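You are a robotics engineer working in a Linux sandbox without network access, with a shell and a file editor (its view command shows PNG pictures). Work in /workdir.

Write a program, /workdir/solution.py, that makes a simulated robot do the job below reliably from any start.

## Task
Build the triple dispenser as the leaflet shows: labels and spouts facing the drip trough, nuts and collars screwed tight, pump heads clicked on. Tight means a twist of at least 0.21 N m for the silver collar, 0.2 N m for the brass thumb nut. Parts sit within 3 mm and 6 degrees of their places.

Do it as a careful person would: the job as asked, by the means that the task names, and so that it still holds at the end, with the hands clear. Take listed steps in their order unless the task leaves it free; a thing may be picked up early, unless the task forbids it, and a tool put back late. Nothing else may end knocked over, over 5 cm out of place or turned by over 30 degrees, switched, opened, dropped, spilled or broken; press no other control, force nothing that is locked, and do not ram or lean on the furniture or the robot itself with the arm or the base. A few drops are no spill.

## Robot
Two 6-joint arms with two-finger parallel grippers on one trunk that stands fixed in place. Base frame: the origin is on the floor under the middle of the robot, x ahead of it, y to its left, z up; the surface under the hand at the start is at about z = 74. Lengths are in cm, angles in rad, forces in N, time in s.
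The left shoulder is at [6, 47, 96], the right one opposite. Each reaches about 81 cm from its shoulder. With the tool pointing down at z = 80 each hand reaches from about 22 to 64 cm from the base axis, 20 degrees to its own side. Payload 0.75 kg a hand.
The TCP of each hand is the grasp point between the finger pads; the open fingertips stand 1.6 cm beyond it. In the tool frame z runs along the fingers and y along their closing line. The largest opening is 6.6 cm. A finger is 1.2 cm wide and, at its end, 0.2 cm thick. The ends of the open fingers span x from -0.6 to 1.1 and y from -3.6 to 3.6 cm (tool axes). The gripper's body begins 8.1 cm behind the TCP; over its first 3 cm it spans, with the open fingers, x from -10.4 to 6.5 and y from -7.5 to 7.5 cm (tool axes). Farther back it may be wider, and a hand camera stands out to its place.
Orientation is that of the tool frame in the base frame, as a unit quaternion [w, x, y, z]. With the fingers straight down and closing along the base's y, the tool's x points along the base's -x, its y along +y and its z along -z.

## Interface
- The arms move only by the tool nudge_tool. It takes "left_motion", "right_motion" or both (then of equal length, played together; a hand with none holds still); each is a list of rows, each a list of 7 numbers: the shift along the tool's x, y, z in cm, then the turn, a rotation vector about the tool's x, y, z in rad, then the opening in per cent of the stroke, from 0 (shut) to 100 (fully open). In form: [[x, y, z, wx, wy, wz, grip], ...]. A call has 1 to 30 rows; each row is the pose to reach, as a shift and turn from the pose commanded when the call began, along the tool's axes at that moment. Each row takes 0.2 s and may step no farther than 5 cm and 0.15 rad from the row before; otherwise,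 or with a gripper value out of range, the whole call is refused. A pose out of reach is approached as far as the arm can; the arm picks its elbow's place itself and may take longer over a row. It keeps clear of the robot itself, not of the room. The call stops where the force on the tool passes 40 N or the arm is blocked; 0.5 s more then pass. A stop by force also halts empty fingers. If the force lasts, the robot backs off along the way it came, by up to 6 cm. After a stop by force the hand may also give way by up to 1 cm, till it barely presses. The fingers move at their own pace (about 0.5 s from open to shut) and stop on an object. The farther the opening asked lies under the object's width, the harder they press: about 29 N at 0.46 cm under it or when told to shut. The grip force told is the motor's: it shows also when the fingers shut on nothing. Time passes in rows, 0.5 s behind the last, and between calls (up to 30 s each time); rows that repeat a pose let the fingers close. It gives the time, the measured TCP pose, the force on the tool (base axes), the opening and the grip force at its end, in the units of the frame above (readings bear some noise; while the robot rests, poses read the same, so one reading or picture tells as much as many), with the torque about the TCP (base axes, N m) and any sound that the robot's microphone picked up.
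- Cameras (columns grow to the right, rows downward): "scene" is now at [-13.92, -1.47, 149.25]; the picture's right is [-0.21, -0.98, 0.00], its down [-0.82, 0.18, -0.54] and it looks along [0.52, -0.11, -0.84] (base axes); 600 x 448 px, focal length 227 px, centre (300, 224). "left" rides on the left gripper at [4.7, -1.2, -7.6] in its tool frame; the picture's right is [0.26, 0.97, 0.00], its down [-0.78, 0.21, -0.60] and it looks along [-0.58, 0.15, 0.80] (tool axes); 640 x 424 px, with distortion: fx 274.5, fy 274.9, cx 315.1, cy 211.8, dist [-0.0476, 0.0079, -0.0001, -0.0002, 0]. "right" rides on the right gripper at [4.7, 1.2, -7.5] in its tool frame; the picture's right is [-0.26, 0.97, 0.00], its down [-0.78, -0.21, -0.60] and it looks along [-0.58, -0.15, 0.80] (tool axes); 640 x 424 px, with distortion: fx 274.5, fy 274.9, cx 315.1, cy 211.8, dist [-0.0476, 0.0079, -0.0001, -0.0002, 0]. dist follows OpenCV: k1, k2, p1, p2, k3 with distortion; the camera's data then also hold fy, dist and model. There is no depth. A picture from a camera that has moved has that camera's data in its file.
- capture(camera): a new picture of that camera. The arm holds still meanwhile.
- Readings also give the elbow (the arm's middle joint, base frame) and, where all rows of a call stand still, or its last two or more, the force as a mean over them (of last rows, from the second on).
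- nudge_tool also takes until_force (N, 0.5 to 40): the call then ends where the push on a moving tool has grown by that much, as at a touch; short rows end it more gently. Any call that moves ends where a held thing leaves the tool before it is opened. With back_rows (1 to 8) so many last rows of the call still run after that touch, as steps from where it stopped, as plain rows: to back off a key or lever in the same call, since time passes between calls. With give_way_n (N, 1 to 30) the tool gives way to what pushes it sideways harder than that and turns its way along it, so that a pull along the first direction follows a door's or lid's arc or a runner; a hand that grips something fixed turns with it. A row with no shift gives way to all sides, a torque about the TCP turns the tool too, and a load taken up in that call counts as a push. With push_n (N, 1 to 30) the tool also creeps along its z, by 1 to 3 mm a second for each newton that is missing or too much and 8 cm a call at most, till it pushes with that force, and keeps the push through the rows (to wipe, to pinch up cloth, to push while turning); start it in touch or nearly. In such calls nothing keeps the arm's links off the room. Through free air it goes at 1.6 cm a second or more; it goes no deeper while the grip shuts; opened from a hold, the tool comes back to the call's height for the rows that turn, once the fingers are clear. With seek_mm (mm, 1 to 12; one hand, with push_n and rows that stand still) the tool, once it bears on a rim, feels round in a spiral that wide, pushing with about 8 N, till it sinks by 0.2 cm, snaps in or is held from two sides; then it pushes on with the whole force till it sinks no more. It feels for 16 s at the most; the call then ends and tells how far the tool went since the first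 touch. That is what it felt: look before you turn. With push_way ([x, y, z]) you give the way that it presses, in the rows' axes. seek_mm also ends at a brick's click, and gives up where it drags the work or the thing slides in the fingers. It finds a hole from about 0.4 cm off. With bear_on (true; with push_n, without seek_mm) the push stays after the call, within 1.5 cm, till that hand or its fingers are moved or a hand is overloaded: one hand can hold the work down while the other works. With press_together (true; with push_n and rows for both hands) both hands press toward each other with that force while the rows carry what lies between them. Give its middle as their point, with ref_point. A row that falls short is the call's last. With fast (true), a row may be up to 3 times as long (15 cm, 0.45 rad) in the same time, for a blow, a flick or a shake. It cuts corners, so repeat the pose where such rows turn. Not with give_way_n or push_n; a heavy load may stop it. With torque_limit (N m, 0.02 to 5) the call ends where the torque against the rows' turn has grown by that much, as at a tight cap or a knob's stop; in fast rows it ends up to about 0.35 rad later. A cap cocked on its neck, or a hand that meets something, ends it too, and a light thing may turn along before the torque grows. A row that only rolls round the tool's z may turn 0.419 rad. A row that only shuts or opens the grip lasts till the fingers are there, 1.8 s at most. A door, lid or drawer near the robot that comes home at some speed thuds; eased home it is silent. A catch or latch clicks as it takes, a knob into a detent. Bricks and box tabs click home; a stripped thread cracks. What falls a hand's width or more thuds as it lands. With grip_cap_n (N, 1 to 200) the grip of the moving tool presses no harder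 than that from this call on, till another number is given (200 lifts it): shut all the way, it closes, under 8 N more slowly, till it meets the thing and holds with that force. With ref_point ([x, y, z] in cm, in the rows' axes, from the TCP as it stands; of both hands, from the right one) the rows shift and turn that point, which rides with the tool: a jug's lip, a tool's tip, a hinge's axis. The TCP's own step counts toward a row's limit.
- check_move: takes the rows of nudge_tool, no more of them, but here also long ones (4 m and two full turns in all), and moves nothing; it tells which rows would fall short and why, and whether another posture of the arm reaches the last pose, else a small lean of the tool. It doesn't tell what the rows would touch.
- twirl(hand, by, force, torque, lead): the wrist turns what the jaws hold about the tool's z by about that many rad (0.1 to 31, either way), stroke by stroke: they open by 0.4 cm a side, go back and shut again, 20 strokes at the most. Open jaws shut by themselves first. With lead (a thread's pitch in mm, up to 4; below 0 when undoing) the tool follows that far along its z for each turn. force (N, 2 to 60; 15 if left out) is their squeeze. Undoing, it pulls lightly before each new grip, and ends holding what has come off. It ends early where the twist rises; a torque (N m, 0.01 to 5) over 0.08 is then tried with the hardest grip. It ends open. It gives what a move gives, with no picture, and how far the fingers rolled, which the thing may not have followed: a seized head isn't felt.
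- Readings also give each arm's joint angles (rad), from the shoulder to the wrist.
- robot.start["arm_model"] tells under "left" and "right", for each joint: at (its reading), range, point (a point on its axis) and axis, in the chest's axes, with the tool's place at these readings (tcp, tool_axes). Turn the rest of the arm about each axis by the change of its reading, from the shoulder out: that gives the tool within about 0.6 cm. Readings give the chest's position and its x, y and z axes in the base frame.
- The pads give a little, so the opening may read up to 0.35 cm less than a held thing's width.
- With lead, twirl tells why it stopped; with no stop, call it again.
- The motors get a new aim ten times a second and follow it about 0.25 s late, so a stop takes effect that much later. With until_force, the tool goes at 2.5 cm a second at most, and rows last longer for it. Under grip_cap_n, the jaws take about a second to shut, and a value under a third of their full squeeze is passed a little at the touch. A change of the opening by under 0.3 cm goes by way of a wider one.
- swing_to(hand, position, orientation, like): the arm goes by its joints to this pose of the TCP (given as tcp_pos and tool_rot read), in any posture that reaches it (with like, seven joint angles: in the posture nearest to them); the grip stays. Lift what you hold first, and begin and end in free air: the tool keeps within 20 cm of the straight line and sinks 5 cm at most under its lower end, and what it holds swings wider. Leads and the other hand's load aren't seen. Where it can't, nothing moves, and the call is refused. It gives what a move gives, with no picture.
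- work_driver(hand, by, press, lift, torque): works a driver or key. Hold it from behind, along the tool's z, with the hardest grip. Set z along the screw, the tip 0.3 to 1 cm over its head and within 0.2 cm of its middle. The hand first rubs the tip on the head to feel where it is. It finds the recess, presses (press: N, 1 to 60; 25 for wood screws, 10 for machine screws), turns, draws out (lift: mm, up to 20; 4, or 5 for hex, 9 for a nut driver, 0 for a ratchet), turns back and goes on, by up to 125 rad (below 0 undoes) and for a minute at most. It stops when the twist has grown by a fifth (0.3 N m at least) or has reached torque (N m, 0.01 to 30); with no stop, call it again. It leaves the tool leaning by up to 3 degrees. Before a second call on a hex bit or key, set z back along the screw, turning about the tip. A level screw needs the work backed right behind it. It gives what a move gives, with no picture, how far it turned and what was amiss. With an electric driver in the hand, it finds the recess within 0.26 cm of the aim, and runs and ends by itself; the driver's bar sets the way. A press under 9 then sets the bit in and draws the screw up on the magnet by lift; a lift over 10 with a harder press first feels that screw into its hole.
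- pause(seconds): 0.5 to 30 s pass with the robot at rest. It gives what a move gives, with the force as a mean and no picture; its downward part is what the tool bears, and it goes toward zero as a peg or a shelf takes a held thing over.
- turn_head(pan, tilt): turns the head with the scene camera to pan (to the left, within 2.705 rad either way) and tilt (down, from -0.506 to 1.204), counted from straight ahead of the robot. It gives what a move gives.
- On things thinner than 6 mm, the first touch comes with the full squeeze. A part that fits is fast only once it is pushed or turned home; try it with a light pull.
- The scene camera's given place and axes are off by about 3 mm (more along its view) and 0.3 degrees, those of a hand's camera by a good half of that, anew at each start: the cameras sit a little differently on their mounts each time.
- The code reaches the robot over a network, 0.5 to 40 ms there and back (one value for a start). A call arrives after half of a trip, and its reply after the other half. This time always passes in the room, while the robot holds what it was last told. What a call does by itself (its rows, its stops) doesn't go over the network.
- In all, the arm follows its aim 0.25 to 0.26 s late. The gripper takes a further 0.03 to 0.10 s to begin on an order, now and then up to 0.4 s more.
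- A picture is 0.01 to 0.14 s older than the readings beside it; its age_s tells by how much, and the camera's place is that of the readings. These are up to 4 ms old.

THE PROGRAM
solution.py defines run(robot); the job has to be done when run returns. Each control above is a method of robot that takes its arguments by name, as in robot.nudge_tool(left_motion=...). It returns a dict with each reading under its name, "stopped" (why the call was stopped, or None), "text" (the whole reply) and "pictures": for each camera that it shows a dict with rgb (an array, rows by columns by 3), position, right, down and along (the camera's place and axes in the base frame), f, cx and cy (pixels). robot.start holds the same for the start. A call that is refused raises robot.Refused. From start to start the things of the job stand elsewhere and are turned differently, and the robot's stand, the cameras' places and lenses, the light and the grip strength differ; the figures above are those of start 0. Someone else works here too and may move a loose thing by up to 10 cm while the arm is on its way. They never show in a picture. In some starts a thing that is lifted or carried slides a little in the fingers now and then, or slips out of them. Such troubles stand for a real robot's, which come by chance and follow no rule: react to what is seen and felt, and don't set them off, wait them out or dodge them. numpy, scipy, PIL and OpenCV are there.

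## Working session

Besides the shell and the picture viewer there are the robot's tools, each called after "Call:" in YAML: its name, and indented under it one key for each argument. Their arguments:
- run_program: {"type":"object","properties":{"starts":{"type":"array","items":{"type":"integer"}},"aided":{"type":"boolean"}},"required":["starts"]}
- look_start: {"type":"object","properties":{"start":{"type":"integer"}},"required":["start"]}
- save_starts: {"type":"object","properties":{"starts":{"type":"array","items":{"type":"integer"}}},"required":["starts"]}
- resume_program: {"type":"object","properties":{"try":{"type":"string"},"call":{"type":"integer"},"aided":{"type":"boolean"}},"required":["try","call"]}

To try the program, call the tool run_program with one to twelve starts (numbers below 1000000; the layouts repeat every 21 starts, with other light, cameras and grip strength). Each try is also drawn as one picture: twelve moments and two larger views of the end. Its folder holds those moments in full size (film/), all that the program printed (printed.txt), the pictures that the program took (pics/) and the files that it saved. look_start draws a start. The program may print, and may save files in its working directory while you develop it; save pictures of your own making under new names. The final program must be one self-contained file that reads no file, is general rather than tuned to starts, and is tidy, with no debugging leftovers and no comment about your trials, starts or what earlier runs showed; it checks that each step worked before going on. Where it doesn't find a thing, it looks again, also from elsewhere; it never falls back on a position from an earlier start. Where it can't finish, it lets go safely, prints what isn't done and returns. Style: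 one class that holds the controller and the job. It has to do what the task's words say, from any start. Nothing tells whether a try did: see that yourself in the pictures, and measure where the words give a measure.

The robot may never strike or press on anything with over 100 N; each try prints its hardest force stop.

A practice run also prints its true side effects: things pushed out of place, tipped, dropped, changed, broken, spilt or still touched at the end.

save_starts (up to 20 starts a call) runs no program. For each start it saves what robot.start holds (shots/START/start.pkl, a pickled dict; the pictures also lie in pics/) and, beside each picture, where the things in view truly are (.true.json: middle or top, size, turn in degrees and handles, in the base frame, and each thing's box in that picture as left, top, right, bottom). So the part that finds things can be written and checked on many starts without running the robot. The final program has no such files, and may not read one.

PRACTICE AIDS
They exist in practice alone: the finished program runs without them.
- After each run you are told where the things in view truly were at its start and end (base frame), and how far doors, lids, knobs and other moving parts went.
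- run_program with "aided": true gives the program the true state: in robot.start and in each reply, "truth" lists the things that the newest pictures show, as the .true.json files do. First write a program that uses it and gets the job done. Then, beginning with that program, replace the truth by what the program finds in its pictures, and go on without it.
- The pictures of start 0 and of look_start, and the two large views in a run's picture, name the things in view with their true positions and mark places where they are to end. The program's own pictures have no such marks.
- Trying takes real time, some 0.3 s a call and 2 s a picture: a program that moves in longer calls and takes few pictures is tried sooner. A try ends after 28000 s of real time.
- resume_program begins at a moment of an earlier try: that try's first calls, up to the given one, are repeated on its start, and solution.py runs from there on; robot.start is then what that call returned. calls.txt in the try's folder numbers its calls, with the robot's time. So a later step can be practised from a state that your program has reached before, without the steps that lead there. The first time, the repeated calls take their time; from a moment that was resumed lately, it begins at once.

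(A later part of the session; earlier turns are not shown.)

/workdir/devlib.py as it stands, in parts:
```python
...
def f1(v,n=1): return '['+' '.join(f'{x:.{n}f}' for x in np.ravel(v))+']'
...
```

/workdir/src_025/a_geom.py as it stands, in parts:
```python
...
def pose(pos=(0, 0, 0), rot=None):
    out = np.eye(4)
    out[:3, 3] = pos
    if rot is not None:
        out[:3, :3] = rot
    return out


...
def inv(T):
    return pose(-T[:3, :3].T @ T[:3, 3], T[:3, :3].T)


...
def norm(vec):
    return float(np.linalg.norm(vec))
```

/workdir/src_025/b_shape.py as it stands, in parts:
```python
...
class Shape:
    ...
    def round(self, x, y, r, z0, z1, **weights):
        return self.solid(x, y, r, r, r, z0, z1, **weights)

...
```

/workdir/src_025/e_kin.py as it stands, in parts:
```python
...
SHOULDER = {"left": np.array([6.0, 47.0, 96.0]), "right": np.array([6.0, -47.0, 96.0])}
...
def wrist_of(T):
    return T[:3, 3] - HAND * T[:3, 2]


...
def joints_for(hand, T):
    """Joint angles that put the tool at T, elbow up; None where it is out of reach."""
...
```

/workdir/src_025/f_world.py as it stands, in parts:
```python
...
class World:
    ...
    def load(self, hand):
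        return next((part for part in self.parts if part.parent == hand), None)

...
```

View /workdir/v/a.png

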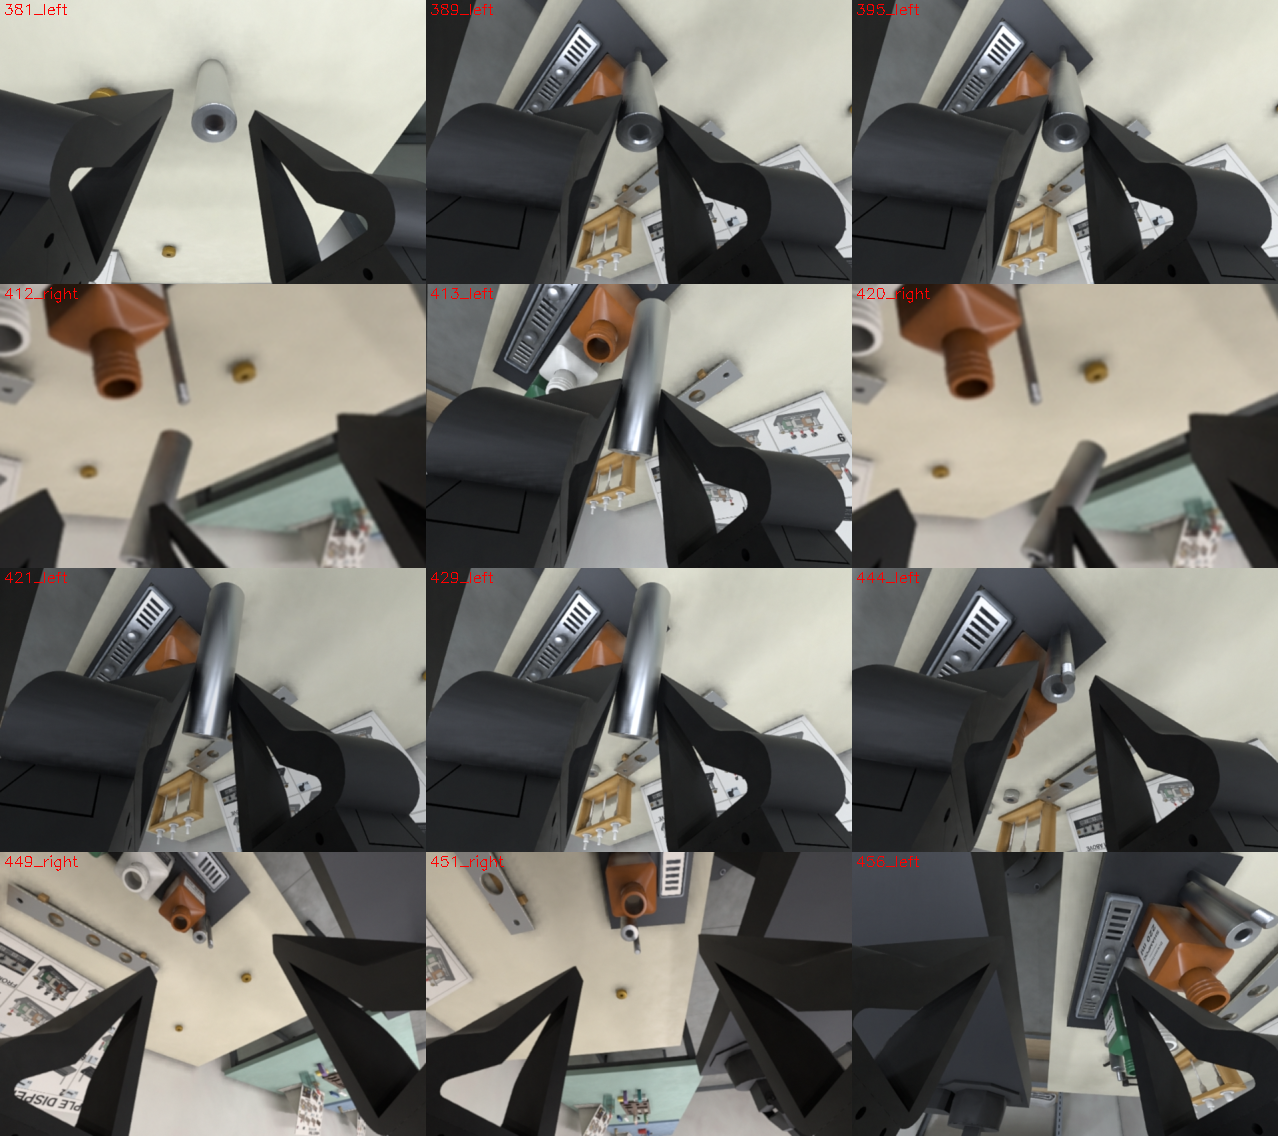

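```bash
cd /workdir; sed -n 1,400p src/f_world.py
```

```text
# ------------------------------------------------------------------ the gripper's shape

def finger_hulls(width):
    """Blade and knuckle of both fingers as hulls of points, in the tool's frame."""
    blade = [(x, y, 1.58 - d) for d in (0, 4.5) for x in (-0.17 - 0.357 * d, 0.8 + 0.205 * d)
             for y in (0.098 * d, 0.24 + 0.424 * d)]
    side = [(1.8 + 0.97 * np.cos(a), -4.52 + 0.97 * np.sin(a)) for a in np.arange(12) * np.pi / 6]
    knuckle = [(x, y, z) for x, z in side + [(-1.78, -2.9), (-2.5, -5.5), (1.42, -7.2)] for y in (0.58, 2.75)]
    return [(np.array(hull) + (0, width / 2, 0)) * (1, sign, 1) for hull in (blade, knuckle) for sign in (1, -1)]


def finger_edges(width):
    shape = Shape()
    for sign in (1, -1):
        y = width / 2
        shape.line((-0.237, sign * (y + 0.02), 1.375), (-1.237, sign * (y + 0.294), -1.425), pitch=0.2)
        shape.line((0.843, sign * (y + 0.324), 1.375), (1.253, sign * (y + 1.172), -0.625), pitch=0.15)
        shape.line((0, sign * y, 1.575), (0.65, sign * y, 1.575), pitch=0.08)
    return shape


GRIPPER = Shape().filler(-3, 3, -8.5, 8.5, -11.5, -6.5).filler(-11.8, 7.2, -3.2, 3.2, -15, -7).round(0, 0, 4.5, -24, -11)
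FINGERS = Shape().filler(-2.5, 2.8, -6.1, 6.1, -7, -2).filler(-1.5, 1.5, -4.8, 4.8, -2, TIP)
SWEPT = Shape().round(0, 0, 11, -24, -7).round(0, 0, 5.5, -7, TIP)
LINK = Shape().round(0, 0, 5.5, -5, 35)


class Reading:
    """What one arm's motors tell."""

    def __init__(self, hand, reply):
        w, x, y, z = reply[hand + "_tool_rot"]
        self.pose = pose(reply[hand + "_tcp_pos"], Rotation.from_quat([x, y, z, w]).as_matrix())
        coarse, fine = joints_of(hand, reply[hand + "_joint angles"]), joints_for(hand, self.pose)
        self.joints = fine if fine is not None and np.abs(fine - coarse).max() < 0.1 else coarse
        self.width = reply[hand + "_grip_width"]
        self.force = np.array(reply[hand + "_ft_force"], float)


# ------------------------------------------------------------------ where things are

HANDS = ("left", "right")
JOINT_ERROR = np.array([0.03, 0.025, 0.03, 0.05, 0.04, 0.045])
OTHER_ERROR = np.r_[[0.2] * 3, [0.005] * 3, [0.005] * 9, [0.00012] * 9]
DRIFT = np.r_[[0.07] * 3, [0.003] * 3]
STANDING = (0.5, 0.5, 0.01, 0.001, 0.001, 0.05)
FALLEN = (0.5, 0.5, 0.08, 0.05, 0.05, 0.08)
SEATED = (0.08, 0.08, 0.03, 0.004, 0.004, 0.015)


class Part:
    """A thing, at a pose on its parent: the table (None), another part, or a hand's name."""

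    def __init__(self, kind, slot):
        self.kind, self.name, self.shape, self.slot = kind, kind.name, kind.shape, slot
        self.parent, self.local = None, np.eye(4)
        self.faces = np.zeros(4)
        self.origin = self.seat = self.grip = None
        self.fitted, self.dropped, self.turned = False, False, 0.0


def carry(rot, origin, pivot):
    """Takes a step along the axes rot about origin to the base's axes and another pivot."""
    out = np.zeros((6, 6))
    out[:3, :3] = out[3:, 3:] = rot
    out[:3, 3:] = np.cross(rot.T, pivot - origin).T
    return out


class World:
    """A Kalman filter over the parts' poses, the cameras' mounts and the errors of the arms' readings."""

    def __init__(self):
        self.parts, self.readings, self.table, self.creams, self.steps = [], {}, None, {}, {}
        self.mean, self.cov = np.zeros(0), np.zeros((0, 0))
        self.error = {hand: self.new_slot(np.r_[JOINT_ERROR, OTHER_ERROR, DRIFT]) for hand in HANDS}
        for hand, slot in self.error.items():
            shift = jacobian(hand, joints_for(hand, pose((42, 0.45 * SHOULDER[hand][1], 90), DOWN)))[:3]
            joints = slice(slot.start, slot.start + 6)
            self.cov[joints, joints] = np.linalg.inv(np.diag(JOINT_ERROR ** -2) + shift.T @ shift / 0.5 ** 2)
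        self.mount = {hand: self.new_slot([0.15] * 3 + [0.003] * 3) for hand in HANDS}
        self.mount["scene"] = self.new_slot([0.3, 0.3, 0.5] + [0.005] * 3)

    def new_slot(self, spread):
        start = len(self.mean)
        self.mean = np.r_[self.mean, np.zeros(len(spread))]
        self.cov = np.pad(self.cov, (0, len(spread)))
        self.cov[start:, start:] = np.diag(np.square(spread))
        return slice(start, len(self.mean))

    def add(self, kind, T, parent=None, spread=STANDING):
        part = Part(kind, self.new_slot(np.zeros(6)))
        self.parts.append(part)
        self.put(part, T, parent, spread)
        return part

    def from_edge(self, spots):
        """How far spots (x, y) lie inside the table's edge."""
        middle = self.table.mean(0)
        halves = (self.table[1:3] - self.table[:2]) / 2
        return np.minimum(*(norm(half) - np.abs((spots - middle) @ half) / norm(half) for half in halves))

    def named(self, name):
        return [part for part in self.parts if part.name == name]

    def family(self, part):
        """The part and all that rides on it."""
        return [part] + [kin for child in self.parts if child.parent is part for kin in self.family(child)]

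    def put(self, part, T, parent=None, spread=STANDING):
        """Forgets where a part was; it is now at the base pose T, riding on parent."""
        part.parent, part.local = parent, inv(self.frame(parent)) @ T
        self.mean[part.slot] = 0
        self.cov[part.slot, :] = self.cov[:, part.slot] = 0
        self.loosen(part, spread)

    def loosen(self, part, spread, about=None):
        """Allows for a move of the part along and about the axes of a pose (else the base's axes at the part)."""
        here, rot = self.place(part)[:3, 3], self.frame(part.parent)[:3, :3]
        about = pose(here) if about is None else about
        mix = carry(rot.T, 0 * here, 0 * here) @ carry(about[:3, :3], about[:3, 3], here) * spread
        self.cov[part.slot, part.slot] += mix @ mix.T

    def note(self, hand, reading):
        """Takes an arm's new reading; the part of its error that is bound to the posture fades."""
        if hand in self.readings:
            moved = gap(self.readings[hand].pose, reading.pose)
            kept = np.exp(-norm(moved[:3]) / 30 - norm(moved[3:]) / 1.5)
            drift = slice(self.error[hand].stop - 6, self.error[hand].stop)
            self.mean[drift] *= kept
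            self.cov[drift, :] *= kept
            self.cov[:, drift] *= kept
            self.cov[drift, drift] += np.diag((1 - kept ** 2) * DRIFT ** 2)
        self.readings[hand] = reading

    @contextmanager
    def looking_back(self):
        """Lets earlier views set the arms' readings back for a while."""
        latest = dict(self.readings)
        yield
        for hand, reading in latest.items():
            self.note(hand, reading)

    @contextmanager
    def on_trial(self):
        """Forgets afterward what is learnt meanwhile."""
        mean, cov, poses = self.mean.copy(), self.cov.copy(), [part.local for part in self.parts]
        yield
        self.mean, self.cov = mean, cov
        for part, local in zip(self.parts, poses):
            part.local = local

    @staticmethod
    def error_basis(hand, T):
        """The tool's step for each error of the arm other than its joints' offsets."""
        away = T[:3, 3] - (42, 0.45 * SHOULDER[hand][1], 85)
        return np.hstack([np.eye(6), np.kron(np.eye(6), away), np.eye(6)])

    def misread(self, hand, T, joints):
        """The step from a pose as read, at these joints, to the true one."""
        error = self.mean[self.error[hand]]
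        key = hand, T.tobytes(), error.tobytes()
        if key not in self.steps:
            if len(self.steps) > 200:
                self.steps.clear()
            self.steps[key] = gap(tool_at(hand, joints), tool_at(hand, joints + error[:6])) + self.error_basis(hand, T) @ error[6:]
        return self.steps[key]

    def tool(self, hand):
        """The tool's true pose."""
        now = self.readings[hand]
        return stepped(now.pose, self.misread(hand, now.pose, now.joints))

    def load(self, hand):
        return next((part for part in self.parts if part.parent == hand), None)

    def arm(self, hand):
        """Shapes and poses of an arm's fingers, gripper, forearm, upper arm and load."""
        q, tool, part = self.readings[hand].joints, self.tool(hand), self.load(hand)
        upper = pose(SHOULDER[hand], turn((0, 0, q[0])) @ turn((0, q[1] + CRANK, 0)))
        fore = upper @ pose(UPPER * UP, turn((0, q[2] - CRANK, 0)))
        return [(FINGERS, tool), (GRIPPER, tool), (LINK, fore), (LINK, upper)] + ([(part.shape, self.place(part))] if part else [])

    def as_read(self, hand, T):
        """What the arm will read when the tool truly is at T."""
        error = self.mean[self.error[hand]]
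        joints = joints_for(hand, within_reach(hand, stepped(T, -self.error_basis(hand, T) @ error[6:])))
        return tool_at(hand, joints - error[:6])

    def frame(self, parent):
        if parent is None:
            return np.eye(4)
        return self.tool(parent) if parent in HANDS else self.place(parent)

    def place(self, part):
        """The part's pose in the base frame."""
        return self.frame(part.parent) @ stepped(part.local, self.mean[part.slot])

    def sway(self, body, pivot):
        """The step of a part or tool about a pivot for each change of the filter's state."""
        out = np.zeros((6, len(self.mean)))
        while isinstance(body, Part):
            out[:, body.slot] = carry(self.frame(body.parent)[:3, :3], self.place(body)[:3, 3], pivot)
            body = body.parent
        if body is not None:
            now = self.readings[body]
            slopes = np.hstack([jacobian(body, now.joints), self.error_basis(body, now.pose)])
            out[:, self.error[body]] = carry(np.eye(3), now.pose[:3, 3], pivot) @ slopes
        return out

    def aim(self, view):
        """Gives the view its true pose; returns the camera's step for each change of the state."""
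        slot = self.mount[view.camera]
        if view.camera == "scene":
            view.T, rot, out = stepped(view.given, self.mean[slot]), np.eye(3), self.sway(None, None)
        else:
            if self.readings[view.camera] is not view.reading:
                self.note(view.camera, view.reading)
            tool = self.tool(view.camera)
            view.T, rot = tool @ stepped(inv(view.reading.pose) @ view.given, self.mean[slot]), tool[:3, :3]
            out = self.sway(view.camera, view.T[:3, 3])
        out[:, slot] = carry(rot, np.zeros(3), np.zeros(3))
        return out

    def view(self, picture, camera):
        """The picture as a view, with the arms masked."""
        view = View(picture, camera, self.readings.get(camera))
        self.aim(view)
        for hand in HANDS:
            now = self.readings[hand]
            if hand == camera:
                for hull in finger_hulls(now.width):
                    view.cover(view.free, apply(self.tool(hand), hull), 0, 3)
            else:
                for hull in finger_hulls(now.width):
                    view.cover(view.free, apply(self.tool(hand), hull * (1.1, 1.05, 1) + (0, 0, 0.2)), 0, 1)
                for shape, T in self.arm(hand)[1:4]:
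                    for corners in shape.corners:
                        view.cover(view.free, apply(T, corners), 0)
        if camera not in self.creams:
            self.creams[camera] = view.table_colour()
        view.cream = self.creams[camera]
        return view

    def blockers(self, view, part=None, T=None, shape=None):
        """The other parts that may hide some of a part, or of a shape at T."""
        def cone(shape, T):
            corners = apply(T, shape.corners.reshape(-1, 3)) - view.T[:3, 3]
            rays = corners / np.linalg.norm(corners, axis=1, keepdims=True)
            middle = rays.mean(0) / norm(rays.mean(0))
            return middle, np.arccos(np.clip((rays @ middle).min(), -1, 1))

        way, width = cone(shape or part.shape, self.place(part) if T is None else T)
        others = [(other.shape, self.place(other)) for other in self.parts if other is not part]
        cones = [cone(*other) for other in others]
        return [other for other, (axis, half) in zip(others, cones) if way @ axis > np.cos(min(width + half, 3))]

    def learn_mount(self, picture, hand):
        """Finds how the camera sits on the gripper from the edges of the open fingers."""
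        view = View(picture, hand, self.readings[hand])
        given, step = inv(view.reading.pose) @ view.given, np.zeros(6)
        prior = np.diag(np.r_[[0.15] * 3, [0.003] * 3] ** -2)
        for reach in (14, 10, 7, 4, 3, 2):
            view.T = stepped(given, step)
            points, pixels, normals, weights = outline(view, finger_edges(view.reading.width), np.eye(4))
            offsets, clear = view.nearest_edges(pixels, normals, reach)
            sides = np.array([view.sample(view.level, pixels + (offsets + k)[:, None] * normals) for k in (-3, 3)])
            weights = 0.3 * clear * (sides.max(0) > 1.4 * sides.min(0)) / (1 + (offsets / (0.5 * reach)) ** 2) ** 2
            slope = -pull(view, points, normals, view.T[:3, 3])
            known = slope.T @ (slope * weights[:, None]) + prior
            step = step + np.linalg.solve(known, slope.T @ (weights * offsets) - prior @ step)
        slot = self.mount[hand]
        self.mean[slot], self.cov[slot, slot] = step, np.linalg.inv(known)

    def register(self, view, parts, span=0.05):
        """Hints for parts that all seem shifted because the camera is turned by up to span."""
        self.aim(view)
        eye, step = view.T[:3, 3], np.zeros(6)
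        for cell, count in ((0.007, int(span / 0.007)), (0.0035, 3)):
            edges = {part: outline(view, part.shape, stepped(self.place(part), step, eye)) for part in parts}
            parts = [part for part in parts if edges[part][3].sum() > 5]
            if not parts:
                return []
            turns = [(np.r_[0, 0, 0, axis * cell * gain], count // fewer)
                     for axis, gain, fewer in zip(view.T[:3, :3].T, (1, 1, 2), (1, 1, 3))]
            score, more = match(view, [np.concatenate(e) for e in zip(*(edges[part] for part in parts))], turns, eye)
            step = step + more
        return [(part, stepped(self.place(part), step, eye)) for part in parts] if score > 0.3 else []

    def probe(self, view, part):
        """Score and pose at which a part is best seen, of the poses that the doubt about it allows."""
        T, eye = self.place(part), view.T[:3, 3]
        pivot = apply(T, part.grip.spot)
        sway = self.sway(part, pivot) - carry(np.eye(3), eye, pivot) @ self.aim(view)
        doubt = np.linalg.cholesky(sway @ self.cov @ sway.T)
        points, _, normals, weights = edges = outline(view, part.shape, T, self.blockers(view, part))
        if weights.sum() < 4:
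            return 0.0, T
        slope = pull(view, points, normals, pivot) @ doubt * np.sqrt(weights / weights.sum())[:, None]
        _, pixels, ways = np.linalg.svd(slope, full_matrices=False)
        counts = np.minimum(np.round(3.3 * pixels), (11, 7, 4, 2, 1, 0)[:len(pixels)]).astype(int)
        score, step = match(view, edges, [(doubt @ way * 3 / max(count, 1), count) for way, count in zip(ways, counts)], pivot)
        return score, stepped(T, step, pivot)

    def observe(self, view, parts, hints=()):
        """Fits the edges of the parts to the view; hints are (part, pose at which it seems to be).

        Gives for each part in view the share of its edges that were found and their weight.
        """
        camera = self.aim(view)
        start = self.mean.copy()
        if hints:
            terms = []
            for part, seems in hints:
                T = self.place(part)
                points, _, normals, weights = outline(view, part.shape, seems)
                slope = pull(view, points, normals, view.T[:3, 3])
                offsets = slope @ carry(np.eye(3), T[:3, 3], view.T[:3, 3]) @ gap(T, seems)
                terms.append((self.sway(part, view.T[:3, 3]) - camera, slope, offsets, weights * 20 / (weights.sum() + 20)))
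            self.weigh(terms, start)
        edges, found, terms = {}, {}, []
        for turn_no, limit in enumerate((6, 4, 3, 2, 1.6)):
            camera, eye, terms = self.aim(view), view.T[:3, 3], []
            for part in parts:
                T = self.place(part)
                if turn_no in (0, 2):
                    points, _, normals, weights = outline(view, part.shape, T)
                    if weights.sum() >= 3:
                        points, _, normals, weights = outline(view, part.shape, T, self.blockers(view, part))
                    some = slice(None, None, 1 + len(points) // 250)
                    edges[part] = apply(inv(T), points[some]), normals[some], weights[some] * some.step
                local, normals, weights = edges[part]
                if weights.sum() < 3:
                    continue
                points = apply(T, local)
                slope, sway = pull(view, points, normals, eye), self.sway(part, eye) - camera
                scale = view.focal[0] / norm(points.mean(0) - eye)
                doubt = np.sqrt(np.median(((slope @ (sway @ self.cov @ sway.T)) * slope).sum(1)))
                reach = float(np.clip(2.5 * doubt, 1.6, limit * max(1, scale / 16)))
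                offsets, clear = view.nearest_edges(view.project(points), normals, reach)
                good = weights * clear / (1 + (offsets / (0.55 * reach)) ** 2) ** 2
                found[part] = good.sum() / weights.sum(), weights.sum()
                if found[part][0] > (0.1 if turn_no < 3 else 0.25):
                    noise = 0.35 ** 2 + (0.015 * scale) ** 2
                    terms.append((sway, slope, offsets, good / noise * 25 / (good.sum() + 25)))
            gain = self.weigh(terms, start)
        if terms:
            self.cov = self.cov - gain
            self.cov = (self.cov + self.cov.T) / 2
        for part in self.parts:
            part.local = stepped(part.local, self.mean[part.slot])
            self.mean[part.slot] = 0
        self.aim(view)
        return found

    def read_labels(self, view):
        """Gathers for each side of each bottle how much it looks like the label, against the plain band under it."""
        across, up = (axis.ravel() for axis in np.meshgrid(np.linspace(-1.3, 1.3, 5), (1.0, 1.7, 3.6, 4.4, 5.2, 6.0, 6.8)))
        for part in self.parts:
            if part.name not in BOTTLES:
                continue
            for side, T in enumerate(spins(self.place(part), 4)):
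                points = apply(T, np.c_[across, np.full(across.size, -2.62), up])
                way = view.T[:3, 3] - points.mean(0)
                facing = -T[:3, 1] @ way / norm(way)
                shown = view.shows(view.project(points)) & (apply(inv(view.T), points)[:, 2] > 2)
                if facing < 0.2 or not shown.any():
                    continue
                for shape, at in self.blockers(view, part):
                    shown &= ~shape.hides(apply(inv(at), view.T[:3, 3]), apply(inv(at), points), -0.2)
                blue = view.sample(view.tint, view.project(points)) @ (0, -1, 1)
                patch, band = blue[shown & (up > 2)], blue[shown & (up < 2)]
                if len(patch) > 7 and len(band) > 2:
                    lighter = np.median(patch) - np.median(band)
                    label = -0.15 - lighter if part.kind.paint == "white" else lighter - 0.42
                    part.faces[side] += np.clip(label / 0.25, -1, 1) * min(facing * shown.mean() * view.focal[0] / norm(way) / 2, 1)

    def weigh(self, terms, start):
        """One step of the filter from the state start; gives what it would take off the covariance."""
        if not terms:
            self.mean = start.copy()
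            return None
        sway = np.vstack([term[0] for term in terms])
        known = block_diag(*(slope.T @ (slope * weights[:, None]) for _, slope, _, weights in terms))
        push = np.concatenate([slope.T @ (weights * offsets) for _, slope, offsets, weights in terms])
        spread = self.cov @ sway.T
        gain = np.linalg.solve((np.eye(len(known)) + known @ sway @ spread).T, spread.T).T
        self.mean = start + gain @ (push + known @ sway @ (self.mean - start))
        return gain @ known @ spread.T
```

```bash
cd /workdir; cat src/g_find.py; cat exp/dev.py
```

```text
# ------------------------------------------------------------------ finding things

CELL = 0.35
SURE = {"conditioner": 0.08, "head": 0.26, "nut": 0.25, "trough": 0.25, "bar": 0.27, "grid": 0.2, "collar": 0.19}
WHOLE_TABLE = (16, 84, -66, 66)


def table_outline(view):
    """The corners of the table top, from a view of all of it."""
    image = (painted("table", view.tint) > 0.5).astype(np.uint8) * view.free
    count, labels = cv2.connectedComponents(cv2.morphologyEx(image, cv2.MORPH_OPEN, np.ones((3, 3))))
    top = labels == 1 + np.bincount(labels.ravel(), minlength=count + 1)[1:].argmax()
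    spots, boxes = view.on_level(np.argwhere(top)[::3, ::-1], TABLE)[:, :2], []
    for yaw in np.radians(np.arange(-15, 15.1, 0.5)):
        rot = turn((0, 0, yaw))[:2, :2]
        (x0, y0), (x1, y1) = np.percentile(spots @ rot, (1, 99), axis=0) + [[-0.9], [0.9]]
        boxes.append(((x1 - x0) * (y1 - y0), np.array([(x0, y0), (x1, y0), (x1, y1), (x0, y1)]) @ rot.T))
    return min(boxes, key=lambda box: box[0])[1]


def stencil(kind, rest, levels):
    """The cuts through a resting shape at some levels, less a band around them, on the search grid."""
    half = int((np.linalg.norm(apply(rest, kind.shape.corners)[..., :2], axis=-1).max() + 1.5) / CELL)
    x, y = np.meshgrid(*[np.arange(-half, half + 1) * CELL] * 2, indexing="ij")
    cuts = [kind.shape.distance(apply(inv(rest), np.c_[x.ravel(), y.ravel(), np.full(x.size, level)])) for level in levels]
    inside = np.min(cuts, 0).reshape(x.shape) < 0.03
    away = ndimage.distance_transform_edt(~inside) * CELL
    band = (away > 0.4) & (away < 1.3)
    return (inside / max(inside.sum(), 1) - band / band.sum()).astype(np.float32)


class Search:
    """Looks for kinds of things in several views at once, leaving out what is known."""

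    def __init__(self, world, views, area=WHOLE_TABLE, without=()):
        self.world, self.views = world, views
        self.x, self.y = np.meshgrid(np.arange(area[0], area[1], CELL), np.arange(area[2], area[3], CELL), indexing="ij")
        self.roofs = [np.zeros(view.free.shape, np.float32) for view in views]
        self.known, self.room = [], np.full(self.x.shape, 2.0)
        self.inside = world.from_edge(np.stack([self.x, self.y], -1))
        self.reached = np.hypot(self.x - SHOULDER["left"][0], np.abs(self.y) - SHOULDER["left"][1]) < 77
        for part in world.parts:
            if part not in without:
                self.leave_out(part.shape, world.place(part))

    def leave_out(self, shape, T):
        self.known.append((shape, T))
        near = np.hypot(self.x - T[0, 3], self.y - T[1, 3]) < norm(np.abs(shape.box).max(0)) + 2
        floor = np.c_[self.x[near], self.y[near], np.full(near.sum(), TABLE + 0.15)]
        self.room[near] = np.minimum(self.room[near], shape.distance(apply(inv(T), floor)))
        for view, roof in zip(self.views, self.roofs):
            own = np.zeros_like(roof)
            for corners in sorted(apply(T, shape.corners), key=lambda c: c[:, 2].max()):
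                view.cover(own, corners, float(corners[:, 2].max()), 1)
            np.maximum(roof, own, out=roof)

    def paint_map(self, paint, level):
        """How much of a paint the views show at each cell of a level over the table."""
        size = self.x.shape[::-1]
        few = [cv2.resize(axis, (size[0] // 8 + 2, size[1] // 8 + 2), interpolation=cv2.INTER_LINEAR) for axis in (self.x, self.y)]
        cells = np.c_[few[0].ravel(), few[1].ravel(), np.full(few[0].size, TABLE + level)]
        total, weight = np.zeros(self.x.shape, np.float32), np.float32(0.05)
        for view, roof in zip(self.views, self.roofs):
            local = apply(inv(view.T), cells)
            sharp = np.minimum(view.focal[0] / np.maximum(local[:, 2], 1) / 8, 1.5) * (local[:, 2] > 2)
            pixels, sharp = (cv2.resize(values.astype(np.float32).reshape(few[0].shape + (-1,)), size)
                             for values in (view.pixels(local), sharp))
            clear = sharp * view.sample(view.free, pixels) * (view.sample(roof, pixels) < TABLE + level - 0.6)
            total, weight = total + clear * painted(paint, view.sample(view.tint, pixels)), weight + clear
        return (total / weight).astype(np.float32)

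    def candidates(self, kind, rest, count):
        """The likeliest poses by colour alone, and the step between the turns that were tried."""
        if rest[2, 2] > 0.9:
            levels = rest[2, 3] + kind.levels
            stencils = [stencil(kind, rest, [level]) for level in levels]
        else:
            levels, stencils = apply(rest, kind.shape.middle)[2:], [stencil(kind, rest, np.arange(0.1, 5, 0.2))]
        room = self.room if rest[2, 2] < 0.9 or rest[2, 3] == 0 else 2.0
        from_edge, from_shadows = (0.5, 1.0) if rest[2, 2] > 0.9 else (2.5, 1.5)
        vacant = (self.inside > from_edge) & (room > from_shadows * (kind.name == "head"))
        maps = [self.paint_map(kind.paint, level) * vacant for level in levels]
        first, last = kind.turns if abs(rest[2, 2]) > 0.9 else (0, 2 * np.pi)
        step = np.clip(3.5 / (len(stencils[0]) * CELL), 0.1, 0.26)
        best, yaws = np.full(self.x.shape, -1, np.float32), np.zeros(self.x.shape)
        for yaw in np.arange(first, last + 0.01, step):
            score = 0
            for image, cut in zip(maps, stencils):
                spin = cv2.getRotationMatrix2D((len(cut) // 2,) * 2, np.degrees(yaw), 1)
                score = score + cv2.filter2D(image, -1, cv2.warpAffine(cut, spin, cut.shape), borderType=cv2.BORDER_CONSTANT)
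            yaws[score > best] = yaw
            best = np.maximum(best, score)
        best = best / len(levels) * (self.inside > 0) * (room > 0.7) * (self.reached | (not kind.grips))
        peaks = np.argwhere((best == ndimage.maximum_filter(best, 9)) & (best > 0.08))
        peaks = sorted(map(tuple, peaks), key=lambda p: -best[p])[:count]
        return [(best[p], standing(self.x[p], self.y[p], yaws[p]) @ rest) for p in peaks], step

    def confirm(self, kind, T, twist):
        """The edge contrast that the best views show for a thing near T, and where they show it."""
        seen = [outline(view, kind.shape, T)[3].sum() * view.focal[0] / norm(T[:3, 3] - view.T[:3, 3]) for view in self.views]
        scores, steps, weights = [], [], []
        for k in np.argsort(seen)[::-1][:4]:
            view = self.views[k]
            if seen[k] > 0.2 * max(seen):
                edges = outline(view, kind.shape, T, self.known)
                score, at = slide(view, kind, T, 1.0, twist, edges)
                scores.append(score)
                steps.append(gap(T, at))
                weights.append(edges[3].sum() * view.focal[0] / norm(T[:3, 3] - view.T[:3, 3]) + 1e-6)
        if not scores:
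            return 0.0, T
        return np.average(scores, weights=weights), stepped(T, np.average(steps, 0, weights * (np.array(scores) + 0.01) ** 4))

    def likelier(self, kind, one, another):
        """Whether the edges that only one pose would show are clearer than those that only another would."""
        total = 0.0
        for view in self.views:
            poses = [slide(view, kind, T, 0.5, 0.05, outline(view, kind.shape, T, self.known))[1] for T in (one, another)]
            edges = [outline(view, kind.shape, T, self.known) for T in poses]
            for sign, (_, pixels, normals, _), rival in zip((1, -1), edges, edges[::-1]):
                only = cdist(pixels, rival[1]).min(1, initial=99) > 0.2 * view.focal[0] / norm(one[:3, 3] - view.T[:3, 3])
                if only.any():
                    offsets, clear = view.nearest_edges(pixels[only], normals[only], 1.5)
                    total += sign * (clear * (np.abs(offsets) < 1.3) - 0.45).sum()
        return total > 0

    def find(self, kind, count=1, rests=(np.eye(4),)):
        """Likely (score, pose) of a kind in any of the rests, best first; a score over 1 is that of a thing that is there."""
        scored, chosen, middle = [], [], kind.shape.middle
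        for rest in rests:
            candidates, step = self.candidates(kind, rest, count + 3)
            for colour, T in candidates:
                if colour >= 0.35 * candidates[min(count, len(candidates)) - 1][0]:
                    doubts = kind.doubts if abs(rest[2, 2]) > 0.9 else (0, 180)
                    ways = [stepped(T, np.r_[0, 0, 0, 0, 0, np.radians(yaw)], apply(T, middle)) for yaw in doubts]
                    edge, T = max((self.confirm(kind, way, step) for way in ways), key=lambda c: c[0])
                    scored.append((np.sqrt(colour) * edge ** 2 / SURE.get(kind.name, 0.17), T))
        for score, T in sorted(scored, key=lambda c: -c[0]):
            rival = next((entry for entry in chosen if norm((apply(T, middle) - apply(entry[1], middle))[:2]) < 2), None)
            if rival is None:
                chosen.append([score, T])
            elif score > 0.6 * rival[0] and T[2, :3] @ rival[1][2, :3] < 0.95 and self.likelier(kind, T, rival[1]):
                rival[1] = T
        return chosen
import resource,pickle,time,os,traceback,re
NAME={'dispenser rack':'rack','shampoo bottle':'shampoo','white pump':'pump','conditioner bottle':'conditioner','body wash bottle':'body wash','spacer sleeve':'sleeve','lock bar':'bar','drip trough':'trough','drip grid':'grid','silver collar':'collar','black pump head':'head','brass thumb nut':'nut'}
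cv2.setNumThreads(1)
def f1(v,n=1): return '['+' '.join(f'{x:.{n}f}' for x in np.ravel(v))+']'
def all_grips(k): return [*k.grips,*(g for f in k.falls for g in f.grips)]
class Spy:
    def __init__(s,robot,owner): s.r=robot;s.o=owner;s.start=robot.start;s.n=0;s.clock=0;s.truth=None;s.Refused=robot.Refused;s.seen=set()
    def __getattr__(s,k):
        f=getattr(s.r,k)
        def g(**a):
            s.n+=1;r=f(**a);s.clock=r.get('clock',s.clock);s.truth=r.get('truth',s.truth) if k=='capture' else s.truth;s.reply=r
            t=r.get('text','');h='left' if 'left_motion' in a else 'right'
            snd=[l for l in t.splitlines() if l.startswith('heard')]
            opt={x:y for x,y in a.items() if 'motion' not in x}
            if k=='nudge_tool' and (r.get('stopped') or snd or 'torque_limit' in a or 'seek_mm' in a):
                st=r.get('stopped') or '';key=re.sub(r'[\d.]+','',st)
                if key in s.seen: st=re.sub(r'stopped in row (\d+) \(\w+ hand\): (.{0,18}).*',r'r\1 \2',st)
                s.seen.add(key)
                s.o.say('     !',*[f'{x[:3]}={y}' for x,y in opt.items()],f"/{len(a[h+'_motion'])}",st,*snd,'F',f1(r[h+'_ft_force'],0),f"M{r[h+'_wrist_torque'][2]:.2f}")
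            elif k!='nudge_tool' and (r.get('stopped') or snd): s.o.say('     !',k,r.get('stopped'),*snd)
            for l in t.splitlines():
                key=re.sub(r'[\d.-]+','',l)[:40]
                if not l.startswith(('left_','right_','chest','head','clock','stopped in','heard')) and key not in s.seen and k!='capture': s.seen.add(key);s.o.say('  NEW',k,l[:200])
            if k=='twirl' or a.get('seek_mm'): s.o.say('  TEXT',[l for l in t.splitlines() if not l.startswith(('left_','right_','chest','head','clock'))])
            return r
        return g
class Dev(Builder):
    def __init__(s,robot):
        s.f=open('log.txt','w');s.plays=[];s.k=0;s.step='';s.short=[];s.shots=[]
        super().__init__(robot);s.robot=Spy(robot,s)
    def say(s,*a): print(f'{s.robot.clock:5.0f} c{s.robot.n}',*a,file=s.f,flush=True)
    def state(s):
        W=s.world;ix=lambda p:W.parts.index(p) if isinstance(p,Part) else p
        return dict(creams=W.creams,mean=W.mean,cov=W.cov,table=W.table,parts=[(p.name,p.slot,ix(p.parent),p.local,p.faces,p.fitted,p.grip and all_grips(p.kind).index(p.grip)) for p in W.parts],aim=s.aim,grip=s.grip,learned=s.learned,rd={h:vars(r) for h,r in W.readings.items()},n=s.robot.n,lost=[ix(p) for p in s.lost])
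    def play(s,hand,aims,**o):
        a0,q0=s.aim[hand],s.joints(hand);r=super().play(hand,aims,**o);h=s.world.load(hand)
        s.plays.append(dict(adrift=hand in s.adrift,h=hand,n=s.robot.n,t=s.robot.clock,a0=joints_for(hand,a0),q0=q0,aims=[joints_for(hand,T) for T in aims],q=s.joints(hand),stop=r['stopped'],load=h and h.name,step=s.step,f=s.world.readings[hand].force,o=o,fn=[x.name for x in traceback.extract_stack()[-8:-1]]));return r
    def mark(s,name):
        pickle.dump(s.plays,open('plays.pkl','wb'))
        pickle.dump(s.state(),open(f'state{s.robot.n}.pkl','wb'));s.say('==',name)
    def true_of(s,p):
        T=s.world.place(p);c=[]
        for t in s.robot.truth or []:
            if NAME.get(t['name'])==p.name:
                X=standing(*t['centre'][:2],np.radians(t['yaw']),t['foot_top_z'][0])@pose((0,1.7*(p.name=='head'),0));c.append((norm(gap(T,X)[:3]),X))
        c=[x for x in c if x[0]<4 or len(s.world.named(p.name))==1]
        return min(c,key=lambda a:a[0])[1] if c else None
    def err(s,p):
        X=s.true_of(p)
        if X is None: return '-'
        T=s.world.place(p);return f1((T-X)[:3,3],2)+(f'{np.degrees(wrap(yaw_of(T)-yaw_of(X),2*np.pi/p.kind.alike)):.0f}' if p.kind.alike else '')
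    def capture(s,camera):
        r=s.robot.capture(camera=camera);s.k+=1;s.pic=r['pictures'][camera]
        if os.path.exists('/workdir/KEEP'): pickle.dump(dict(h=camera,pic={**s.pic,'rgb':cv2.imencode('.png',s.pic['rgb'])[1]},truth=r.get('truth'),state=s.state()),open(f'shot{s.k}.pkl','wb'))
        s.listen(r);return s.world.view(s.pic,camera)
    def overlay(s,v,text):
        W=s.world;im=np.ascontiguousarray(v.rgb[...,::-1])
        for p in W.parts:
            px=outline(v,p.shape,W.place(p))[1]
            if len(px): px=outline(v,p.shape,W.place(p),W.blockers(v,p))[1]
            for x,y in px.round().astype(int): im[y,x]=(0,255,0) if p.parent in HANDS else (0,0,255)
        cv2.putText(im,f'{s.k} {text}',(4,418),0,.6,(0,255,255),2);cv2.imwrite(f'o{s.k:03}.jpg',im,[1,92])
    def look(s,hand,part=None):
        ok=super().look(hand,part);W=s.world;h=W.load(hand) or W.load(other(hand));p=h or part;seat=getattr(s,'seat',None)
        s.say(f'   #{s.k}',hand[0],'' if ok else 'NOT SEEN',p and p.name,p and s.err(p),*(['rack',s.err(s.rack)] if s.robot.truth else []),*([s.off(h,seat)] if h and seat else []),*([f'h {s.height(s.thing,seat):.2f}'] if s.step.startswith('screw') else []))
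        s.overlay(s.view,f'{s.step}');return ok
    def grasp(s,part,hold,source,*a):
        s.seat=None;s.step='grasp '+part.name;s.say('grasp',part.name,hold.hand,hold.pitch,all_grips(part.kind).index(hold.grip),f'{hold.cost:.1f}',f1(s.world.place(part)[:3,3]));super().grasp(part,hold,source,*a);s.say('  in',f1(apply(part.local,part.grip.spot),2))
    def set_grip(s,hand,w,*a):
        r=super().set_grip(hand,w,*a)
        if w==0: s.say('  width',r,s.robot.reply[hand+'_gripper_force'])
        return r
    def set_down(s,part,poses): s.step='down '+part.name;super().set_down(part,poses);s.say('down',part.name,f1(s.world.place(part)[:3,3]));s.short.append('>'+part.name[:2])
    def off(s,part,seat): T=s.world.place(part);g=gap(s.goal_for(part,s.seat_of(seat))@part.local,T);return f1(g[:3],2)+f1(np.degrees(g[3:]))
    def insert(s,part,seat): s.seat=seat;s.step='insert '+part.name;super().insert(part,seat)
    def screw(s,part,seat): s.seat=seat;s.thing=part;s.step='screw '+part.name;s.mark(s.step);super().screw(part,seat)
    def roll(s,hand,to,*a,**o):
        q=s.joints(hand)[5];T=s.world.tool(hand);r=super().roll(hand,to,*a,**o)
        if o: s.say(f'  rolled {s.joints(hand)[5]-q:.2f} sum {s.thing.turned+s.joints(hand)[5]-q:.1f} in',f1(apply(inv(T),s.world.place(s.thing)[:3,3]),2),'>',f1(apply(inv(s.world.tool(hand)),s.world.place(s.thing)[:3,3]),2),'w',s.world.readings[hand].width)
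        return r
    def anchor(s,hand): super().anchor(hand);s.anchors=getattr(s,'anchors',0)+1
    def relax(s,hand): s.F=s.world.readings[hand].force;super().relax(hand)
    def lower(s,part,T,height,*a,**o):
        r=super().lower(part,T,height,*a,**o);F=s.world.readings[part.parent].force;s.say(f'  lower {height:.2f}',s.off(part,s.seat) if s.seat else f'{s.world.place(part)[2,3]-T[2,3]:.2f}','F',f1(F,0),*(['TOUCH',f1(s.F,0)] if r else []));return r
    def wiggle(s,part,seat,*a): super().wiggle(part,seat,*a);s.say('  wiggle',*a,s.off(part,seat));s.short.append('~')
    def peck(s,part,seat,*a): r=super().peck(part,seat,*a);s.say('  peck',r);s.short.append('^');return r
    def ends_in(s,part,seat): r=super().ends_in(part,seat);s.say('  ends in',r);return r
    def sits_wrong(s,part,seat): r=super().sits_wrong(part,seat);r and s.say('  SITS WRONG');return r
    def align(s,part,seat,*a): s.say('aim',f1(seat.local[:3,3]-seat.spot,2),f'{np.degrees(yaw_of(seat.local)):.1f}');super().align(part,seat,*a)
    def seek(s,part,*a): s.mark('seek '+part.name);s.short.append('seek:'+part.name);super().seek(part,*a);s.say('  found',f1(s.world.place(part)[:3,3]),s.err(part))
    def right(s,part): s.mark('right '+part.name);s.short.append('right:'+part.name);super().right(part)
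    def sightings(s,part,*a):
        r=super().sightings(part,*a);s.say(f'  #{s.k} sightings',*[f'{c:.2f}@{f1(apply(T,part.shape.middle)[:2])}t{np.degrees(np.arccos(np.clip(T[2,2],-1,1))):.0f}' for c,T in r[:3]]);return r
    def label_known(s,b): f=f1(b.faces);k=super().label_known(b);s.say('label',b.name,f,k);return k
    def watch(s,hand,*a): super().watch(hand,*a);s.watching or s.say('NO WITNESS')
    def recover(s,t): s.say('TROUBLE',t);s.short.append(f'<{t}>');super().recover(t)
    def fit(s,part,seat): s.mark('fit '+part.name);super().fit(part,seat);s.short.append(part.name[0])
    def drag(s,p,lane): s.mark('drag to '+f1(lane[-1][:2,3]));super().drag(p,lane);s.say('dragged',f1(s.world.place(p)[:2,3]),f'{np.degrees(yaw_of(s.world.place(p))):.0f}');s.short.append('D')
    def assemble(s):
        s.mark('assemble');pickle.dump([(p.name,s.world.place(p),p.faces) for p in s.world.parts]+[('table',s.world.table,0)],open('world.pkl','wb'));super().assemble()
def guarded(b,f):
    t=time.time()
    try: f()
    except Trouble as e: b.short.append(f'FAIL {e}');b.say('FAIL',e)
    except Exception: b.short.append(traceback.format_exc()[-500:]);b.say(traceback.format_exc())
    b.mark('end');print(*b.short,f'| anchors {b.anchors} real {time.time()-t:.0f} cpu {time.process_time():.0f} MB {resource.getrusage(0).ru_maxrss//1024}')
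def run(robot):
    b=Dev(robot);guarded(b,b.work)
```

```bash
cd /workdir; cat src/e_kin.py; python3 - <<'E'
import json,numpy as np
from devlib import *
for k in ('200','202','249','252','292','294','173','175'):
    d=json.load(open(f'runs/025_start53/pics/{k}_right.json'))
    C=pose(d['position'],np.array([d['right'],d['down'],d['along']]).T)
    r=np.array([-0.26,0.97,0]);a=np.array([-0.58,-0.15,0.80]);r/=norm(r);a/=norm(a);dn=np.cross(a,r);dn/=norm(dn)
    T=C@inv(pose((4.72,1.24,-7.58),np.array([np.cross(dn,a),dn,a]).T))
    print(k,f1(T[:3,3]),f1(T[:3,2],2),f1(joints_for('right',T),2),round(norm(wrist_of(T)-SHOULDER['right']),1))
E
sed -n 176,196p runs/025_start53/calls.txt | tr '\n' ';'
```

```text
# ------------------------------------------------------------------ arm geometry

UPPER, FORE, HAND, CRANK = 30.59, 30.0, 19.97, 0.196
SHOULDER = {"left": np.array([6.0, 47.0, 96.0]), "right": np.array([6.0, -47.0, 96.0])}


def other(hand):
    return "left" if hand == "right" else "right"


def side_of(hand):
    return 1 if hand == "left" else -1


def joints_of(hand, readings):
    """The six joint angles, with the left arm's counted like the right arm's."""
    q = np.delete(np.asarray(readings, float), 2)
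    return q * (-1, 1, 1, -1, 1, -1) if hand == "left" else q


def tool_at(hand, q):
    base, fore = turn((0, 0, q[0])), turn((0, q[1] + q[2], 0))
    rot = base @ fore @ turn((0, 0, q[3])) @ turn((0, q[4], 0)) @ turn((0, 0, q[5]))
    wrist = base @ (UPPER * turn((0, q[1] + CRANK, 0))[:, 2] + FORE * fore[:, 2])
    return pose(SHOULDER[hand] + wrist + HAND * rot[:, 2], rot)


def wrist_of(T):
    return T[:3, 3] - HAND * T[:3, 2]


def within_reach(hand, T):
    """T, drawn toward the shoulder as far as needed."""
    span = wrist_of(T) - SHOULDER[hand]
    return shifted(T, span * min(60.35 / norm(span) - 1, 0))


def joints_for(hand, T):
    """Joint angles that put the tool at T, elbow up; None where it is out of reach."""
    wrist = wrist_of(T) - SHOULDER[hand]
    span = norm(wrist)
    if not 12 < span < UPPER + FORE:
        return None
    bend = np.arccos((span ** 2 - UPPER ** 2 - FORE ** 2) / (2 * UPPER * FORE))
    upper = np.arccos(wrist[2] / span) - np.arctan2(FORE * np.sin(bend), UPPER + FORE * np.cos(bend))
    base = np.arctan2(wrist[1], wrist[0])
    rest = (turn((0, 0, base)) @ turn((0, upper + bend, 0))).T @ T[:3, :3]
    return np.array([base, upper - CRANK, bend + CRANK, np.arctan2(rest[1, 2], rest[0, 2]),
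                     np.arccos(np.clip(rest[2, 2], -1, 1)), np.arctan2(rest[2, 1], -rest[2, 0])])


LOWEST = np.array([-2.95, -1.7, 0.3, -2.0, 0.2, -2.95])
HIGHEST = np.array([2.95, 1.215, 3.0, 2.0, 2.15, 2.95])
STOPS = (-3.05, -1.8, CRANK + 0.08, -3.05, 0.05, -3.05), (3.05, 1.22, 3.1, 3.05, 2.19, 3.05)


def posture(hand, T):
    """Joint angles for T that keep clear of the joints' ends and of a straight wrist, else None."""
    q = joints_for(hand, T)
    return q if q is not None and (q > LOWEST).all() and (q < HIGHEST).all() else None


def jacobian(hand, q, point=None):
    """The step of the tool, about a point on it, for each joint's turn."""
    base = turn((0, 0, q[0]))
    fore = base @ turn((0, q[1] + q[2], 0))
    tool = tool_at(hand, q)
    elbow = SHOULDER[hand] + UPPER * (base @ turn((0, q[1] + CRANK, 0)))[:, 2]
    wrist = elbow + FORE * fore[:, 2]
    axes = np.array([UP, base[:, 1], base[:, 1], fore[:, 2], fore @ turn((0, 0, q[3]))[:, 1], tool[:3, 2]])
    pivots = np.array([SHOULDER[hand], SHOULDER[hand], elbow, wrist, wrist, wrist])
    return np.vstack([np.cross(axes, (tool[:3, 3] if point is None else point) - pivots).T, axes.T])


def lag_of(q):
    """How far each command has to lead its joint: the steady part, and the part due to friction."""
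    upper, fore = np.sin([q[1] + CRANK, q[1] + q[2]])
    levers = np.array([1, upper, fore, fore * np.cos(q[4]) + np.cos(q[1] + q[2]) * np.cos(q[3]) * np.sin(q[4])])
    steady = np.array([0, levers @ (-1.1, -15.8, -9.6, -2.1), levers @ (-2.1, 0.5, -6.4, -3.3), 4 * q[3], 1.2 * q[4] - 1.4, 0])
    friction = np.array([2.6, max(6, levers @ (6.8, 9.1, 2.2, 0.7)), levers @ (4.9, -2.4, 2.6, 2.4), 2, 2.6, 2.4])
    return steady / 1000, friction / 1000
200 [64.1 -46.8 79.3] [-0.01 -0.40 -0.91] [0.14 1.11 0.68 -0.41 1.43 -1.47] 58.8
202 [65.3 -46.6 80.7] [-0.01 -0.40 -0.91] [0.14 1.22 0.40 -0.41 1.59 -1.47] 60.3
249 [64.3 -46.8 79.5] [0.00 -0.40 -0.91] [0.14 1.11 0.68 -0.42 1.43 -1.48] 58.8
252 [65.5 -46.6 80.6] [-0.00 -0.41 -0.91] [0.14 1.22 0.42 -0.42 1.57 -1.48] 60.2
292 [63.8 -47.0 79.2] [-0.02 -0.41 -0.91] [0.14 1.11 0.68 -0.42 1.44 -1.46] 58.8
294 [65.0 -46.8 80.2] [-0.03 -0.41 -0.91] [0.14 1.23 0.42 -0.41 1.59 -1.48] 60.2
173 [62.7 -48.4 79.8] [-0.03 -0.05 -1.00] [-0.01 0.99 0.85 -0.05 1.34 0.54] 57.4
175 [62.6 -48.5 76.9] [-0.04 -0.08 -1.00] [0.00 1.04 0.86 -0.08 1.29 0.53] 57.3
176 296.7 s nudge_tool;177 297.4 s swing_to;178 300.6 s nudge_tool;179 301.8 s nudge_tool;180 303.2 s nudge_tool;181 304.7 s nudge_tool;182 306.4 s nudge_tool;183 312.3 s swing_to;184 316.3 s nudge_tool;185 316.3 s capture;186 318.5 s nudge_tool;187 318.6 s capture;188 319.7 s nudge_tool;189 320.7 s nudge_tool;190 321.9 s nudge_tool;191 323.0 s nudge_tool;192 324.2 s nudge_tool;193 325.5 s nudge_tool;194 327.1 s nudge_tool;195 328.2 s nudge_tool;196 328.3 s capture;
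```

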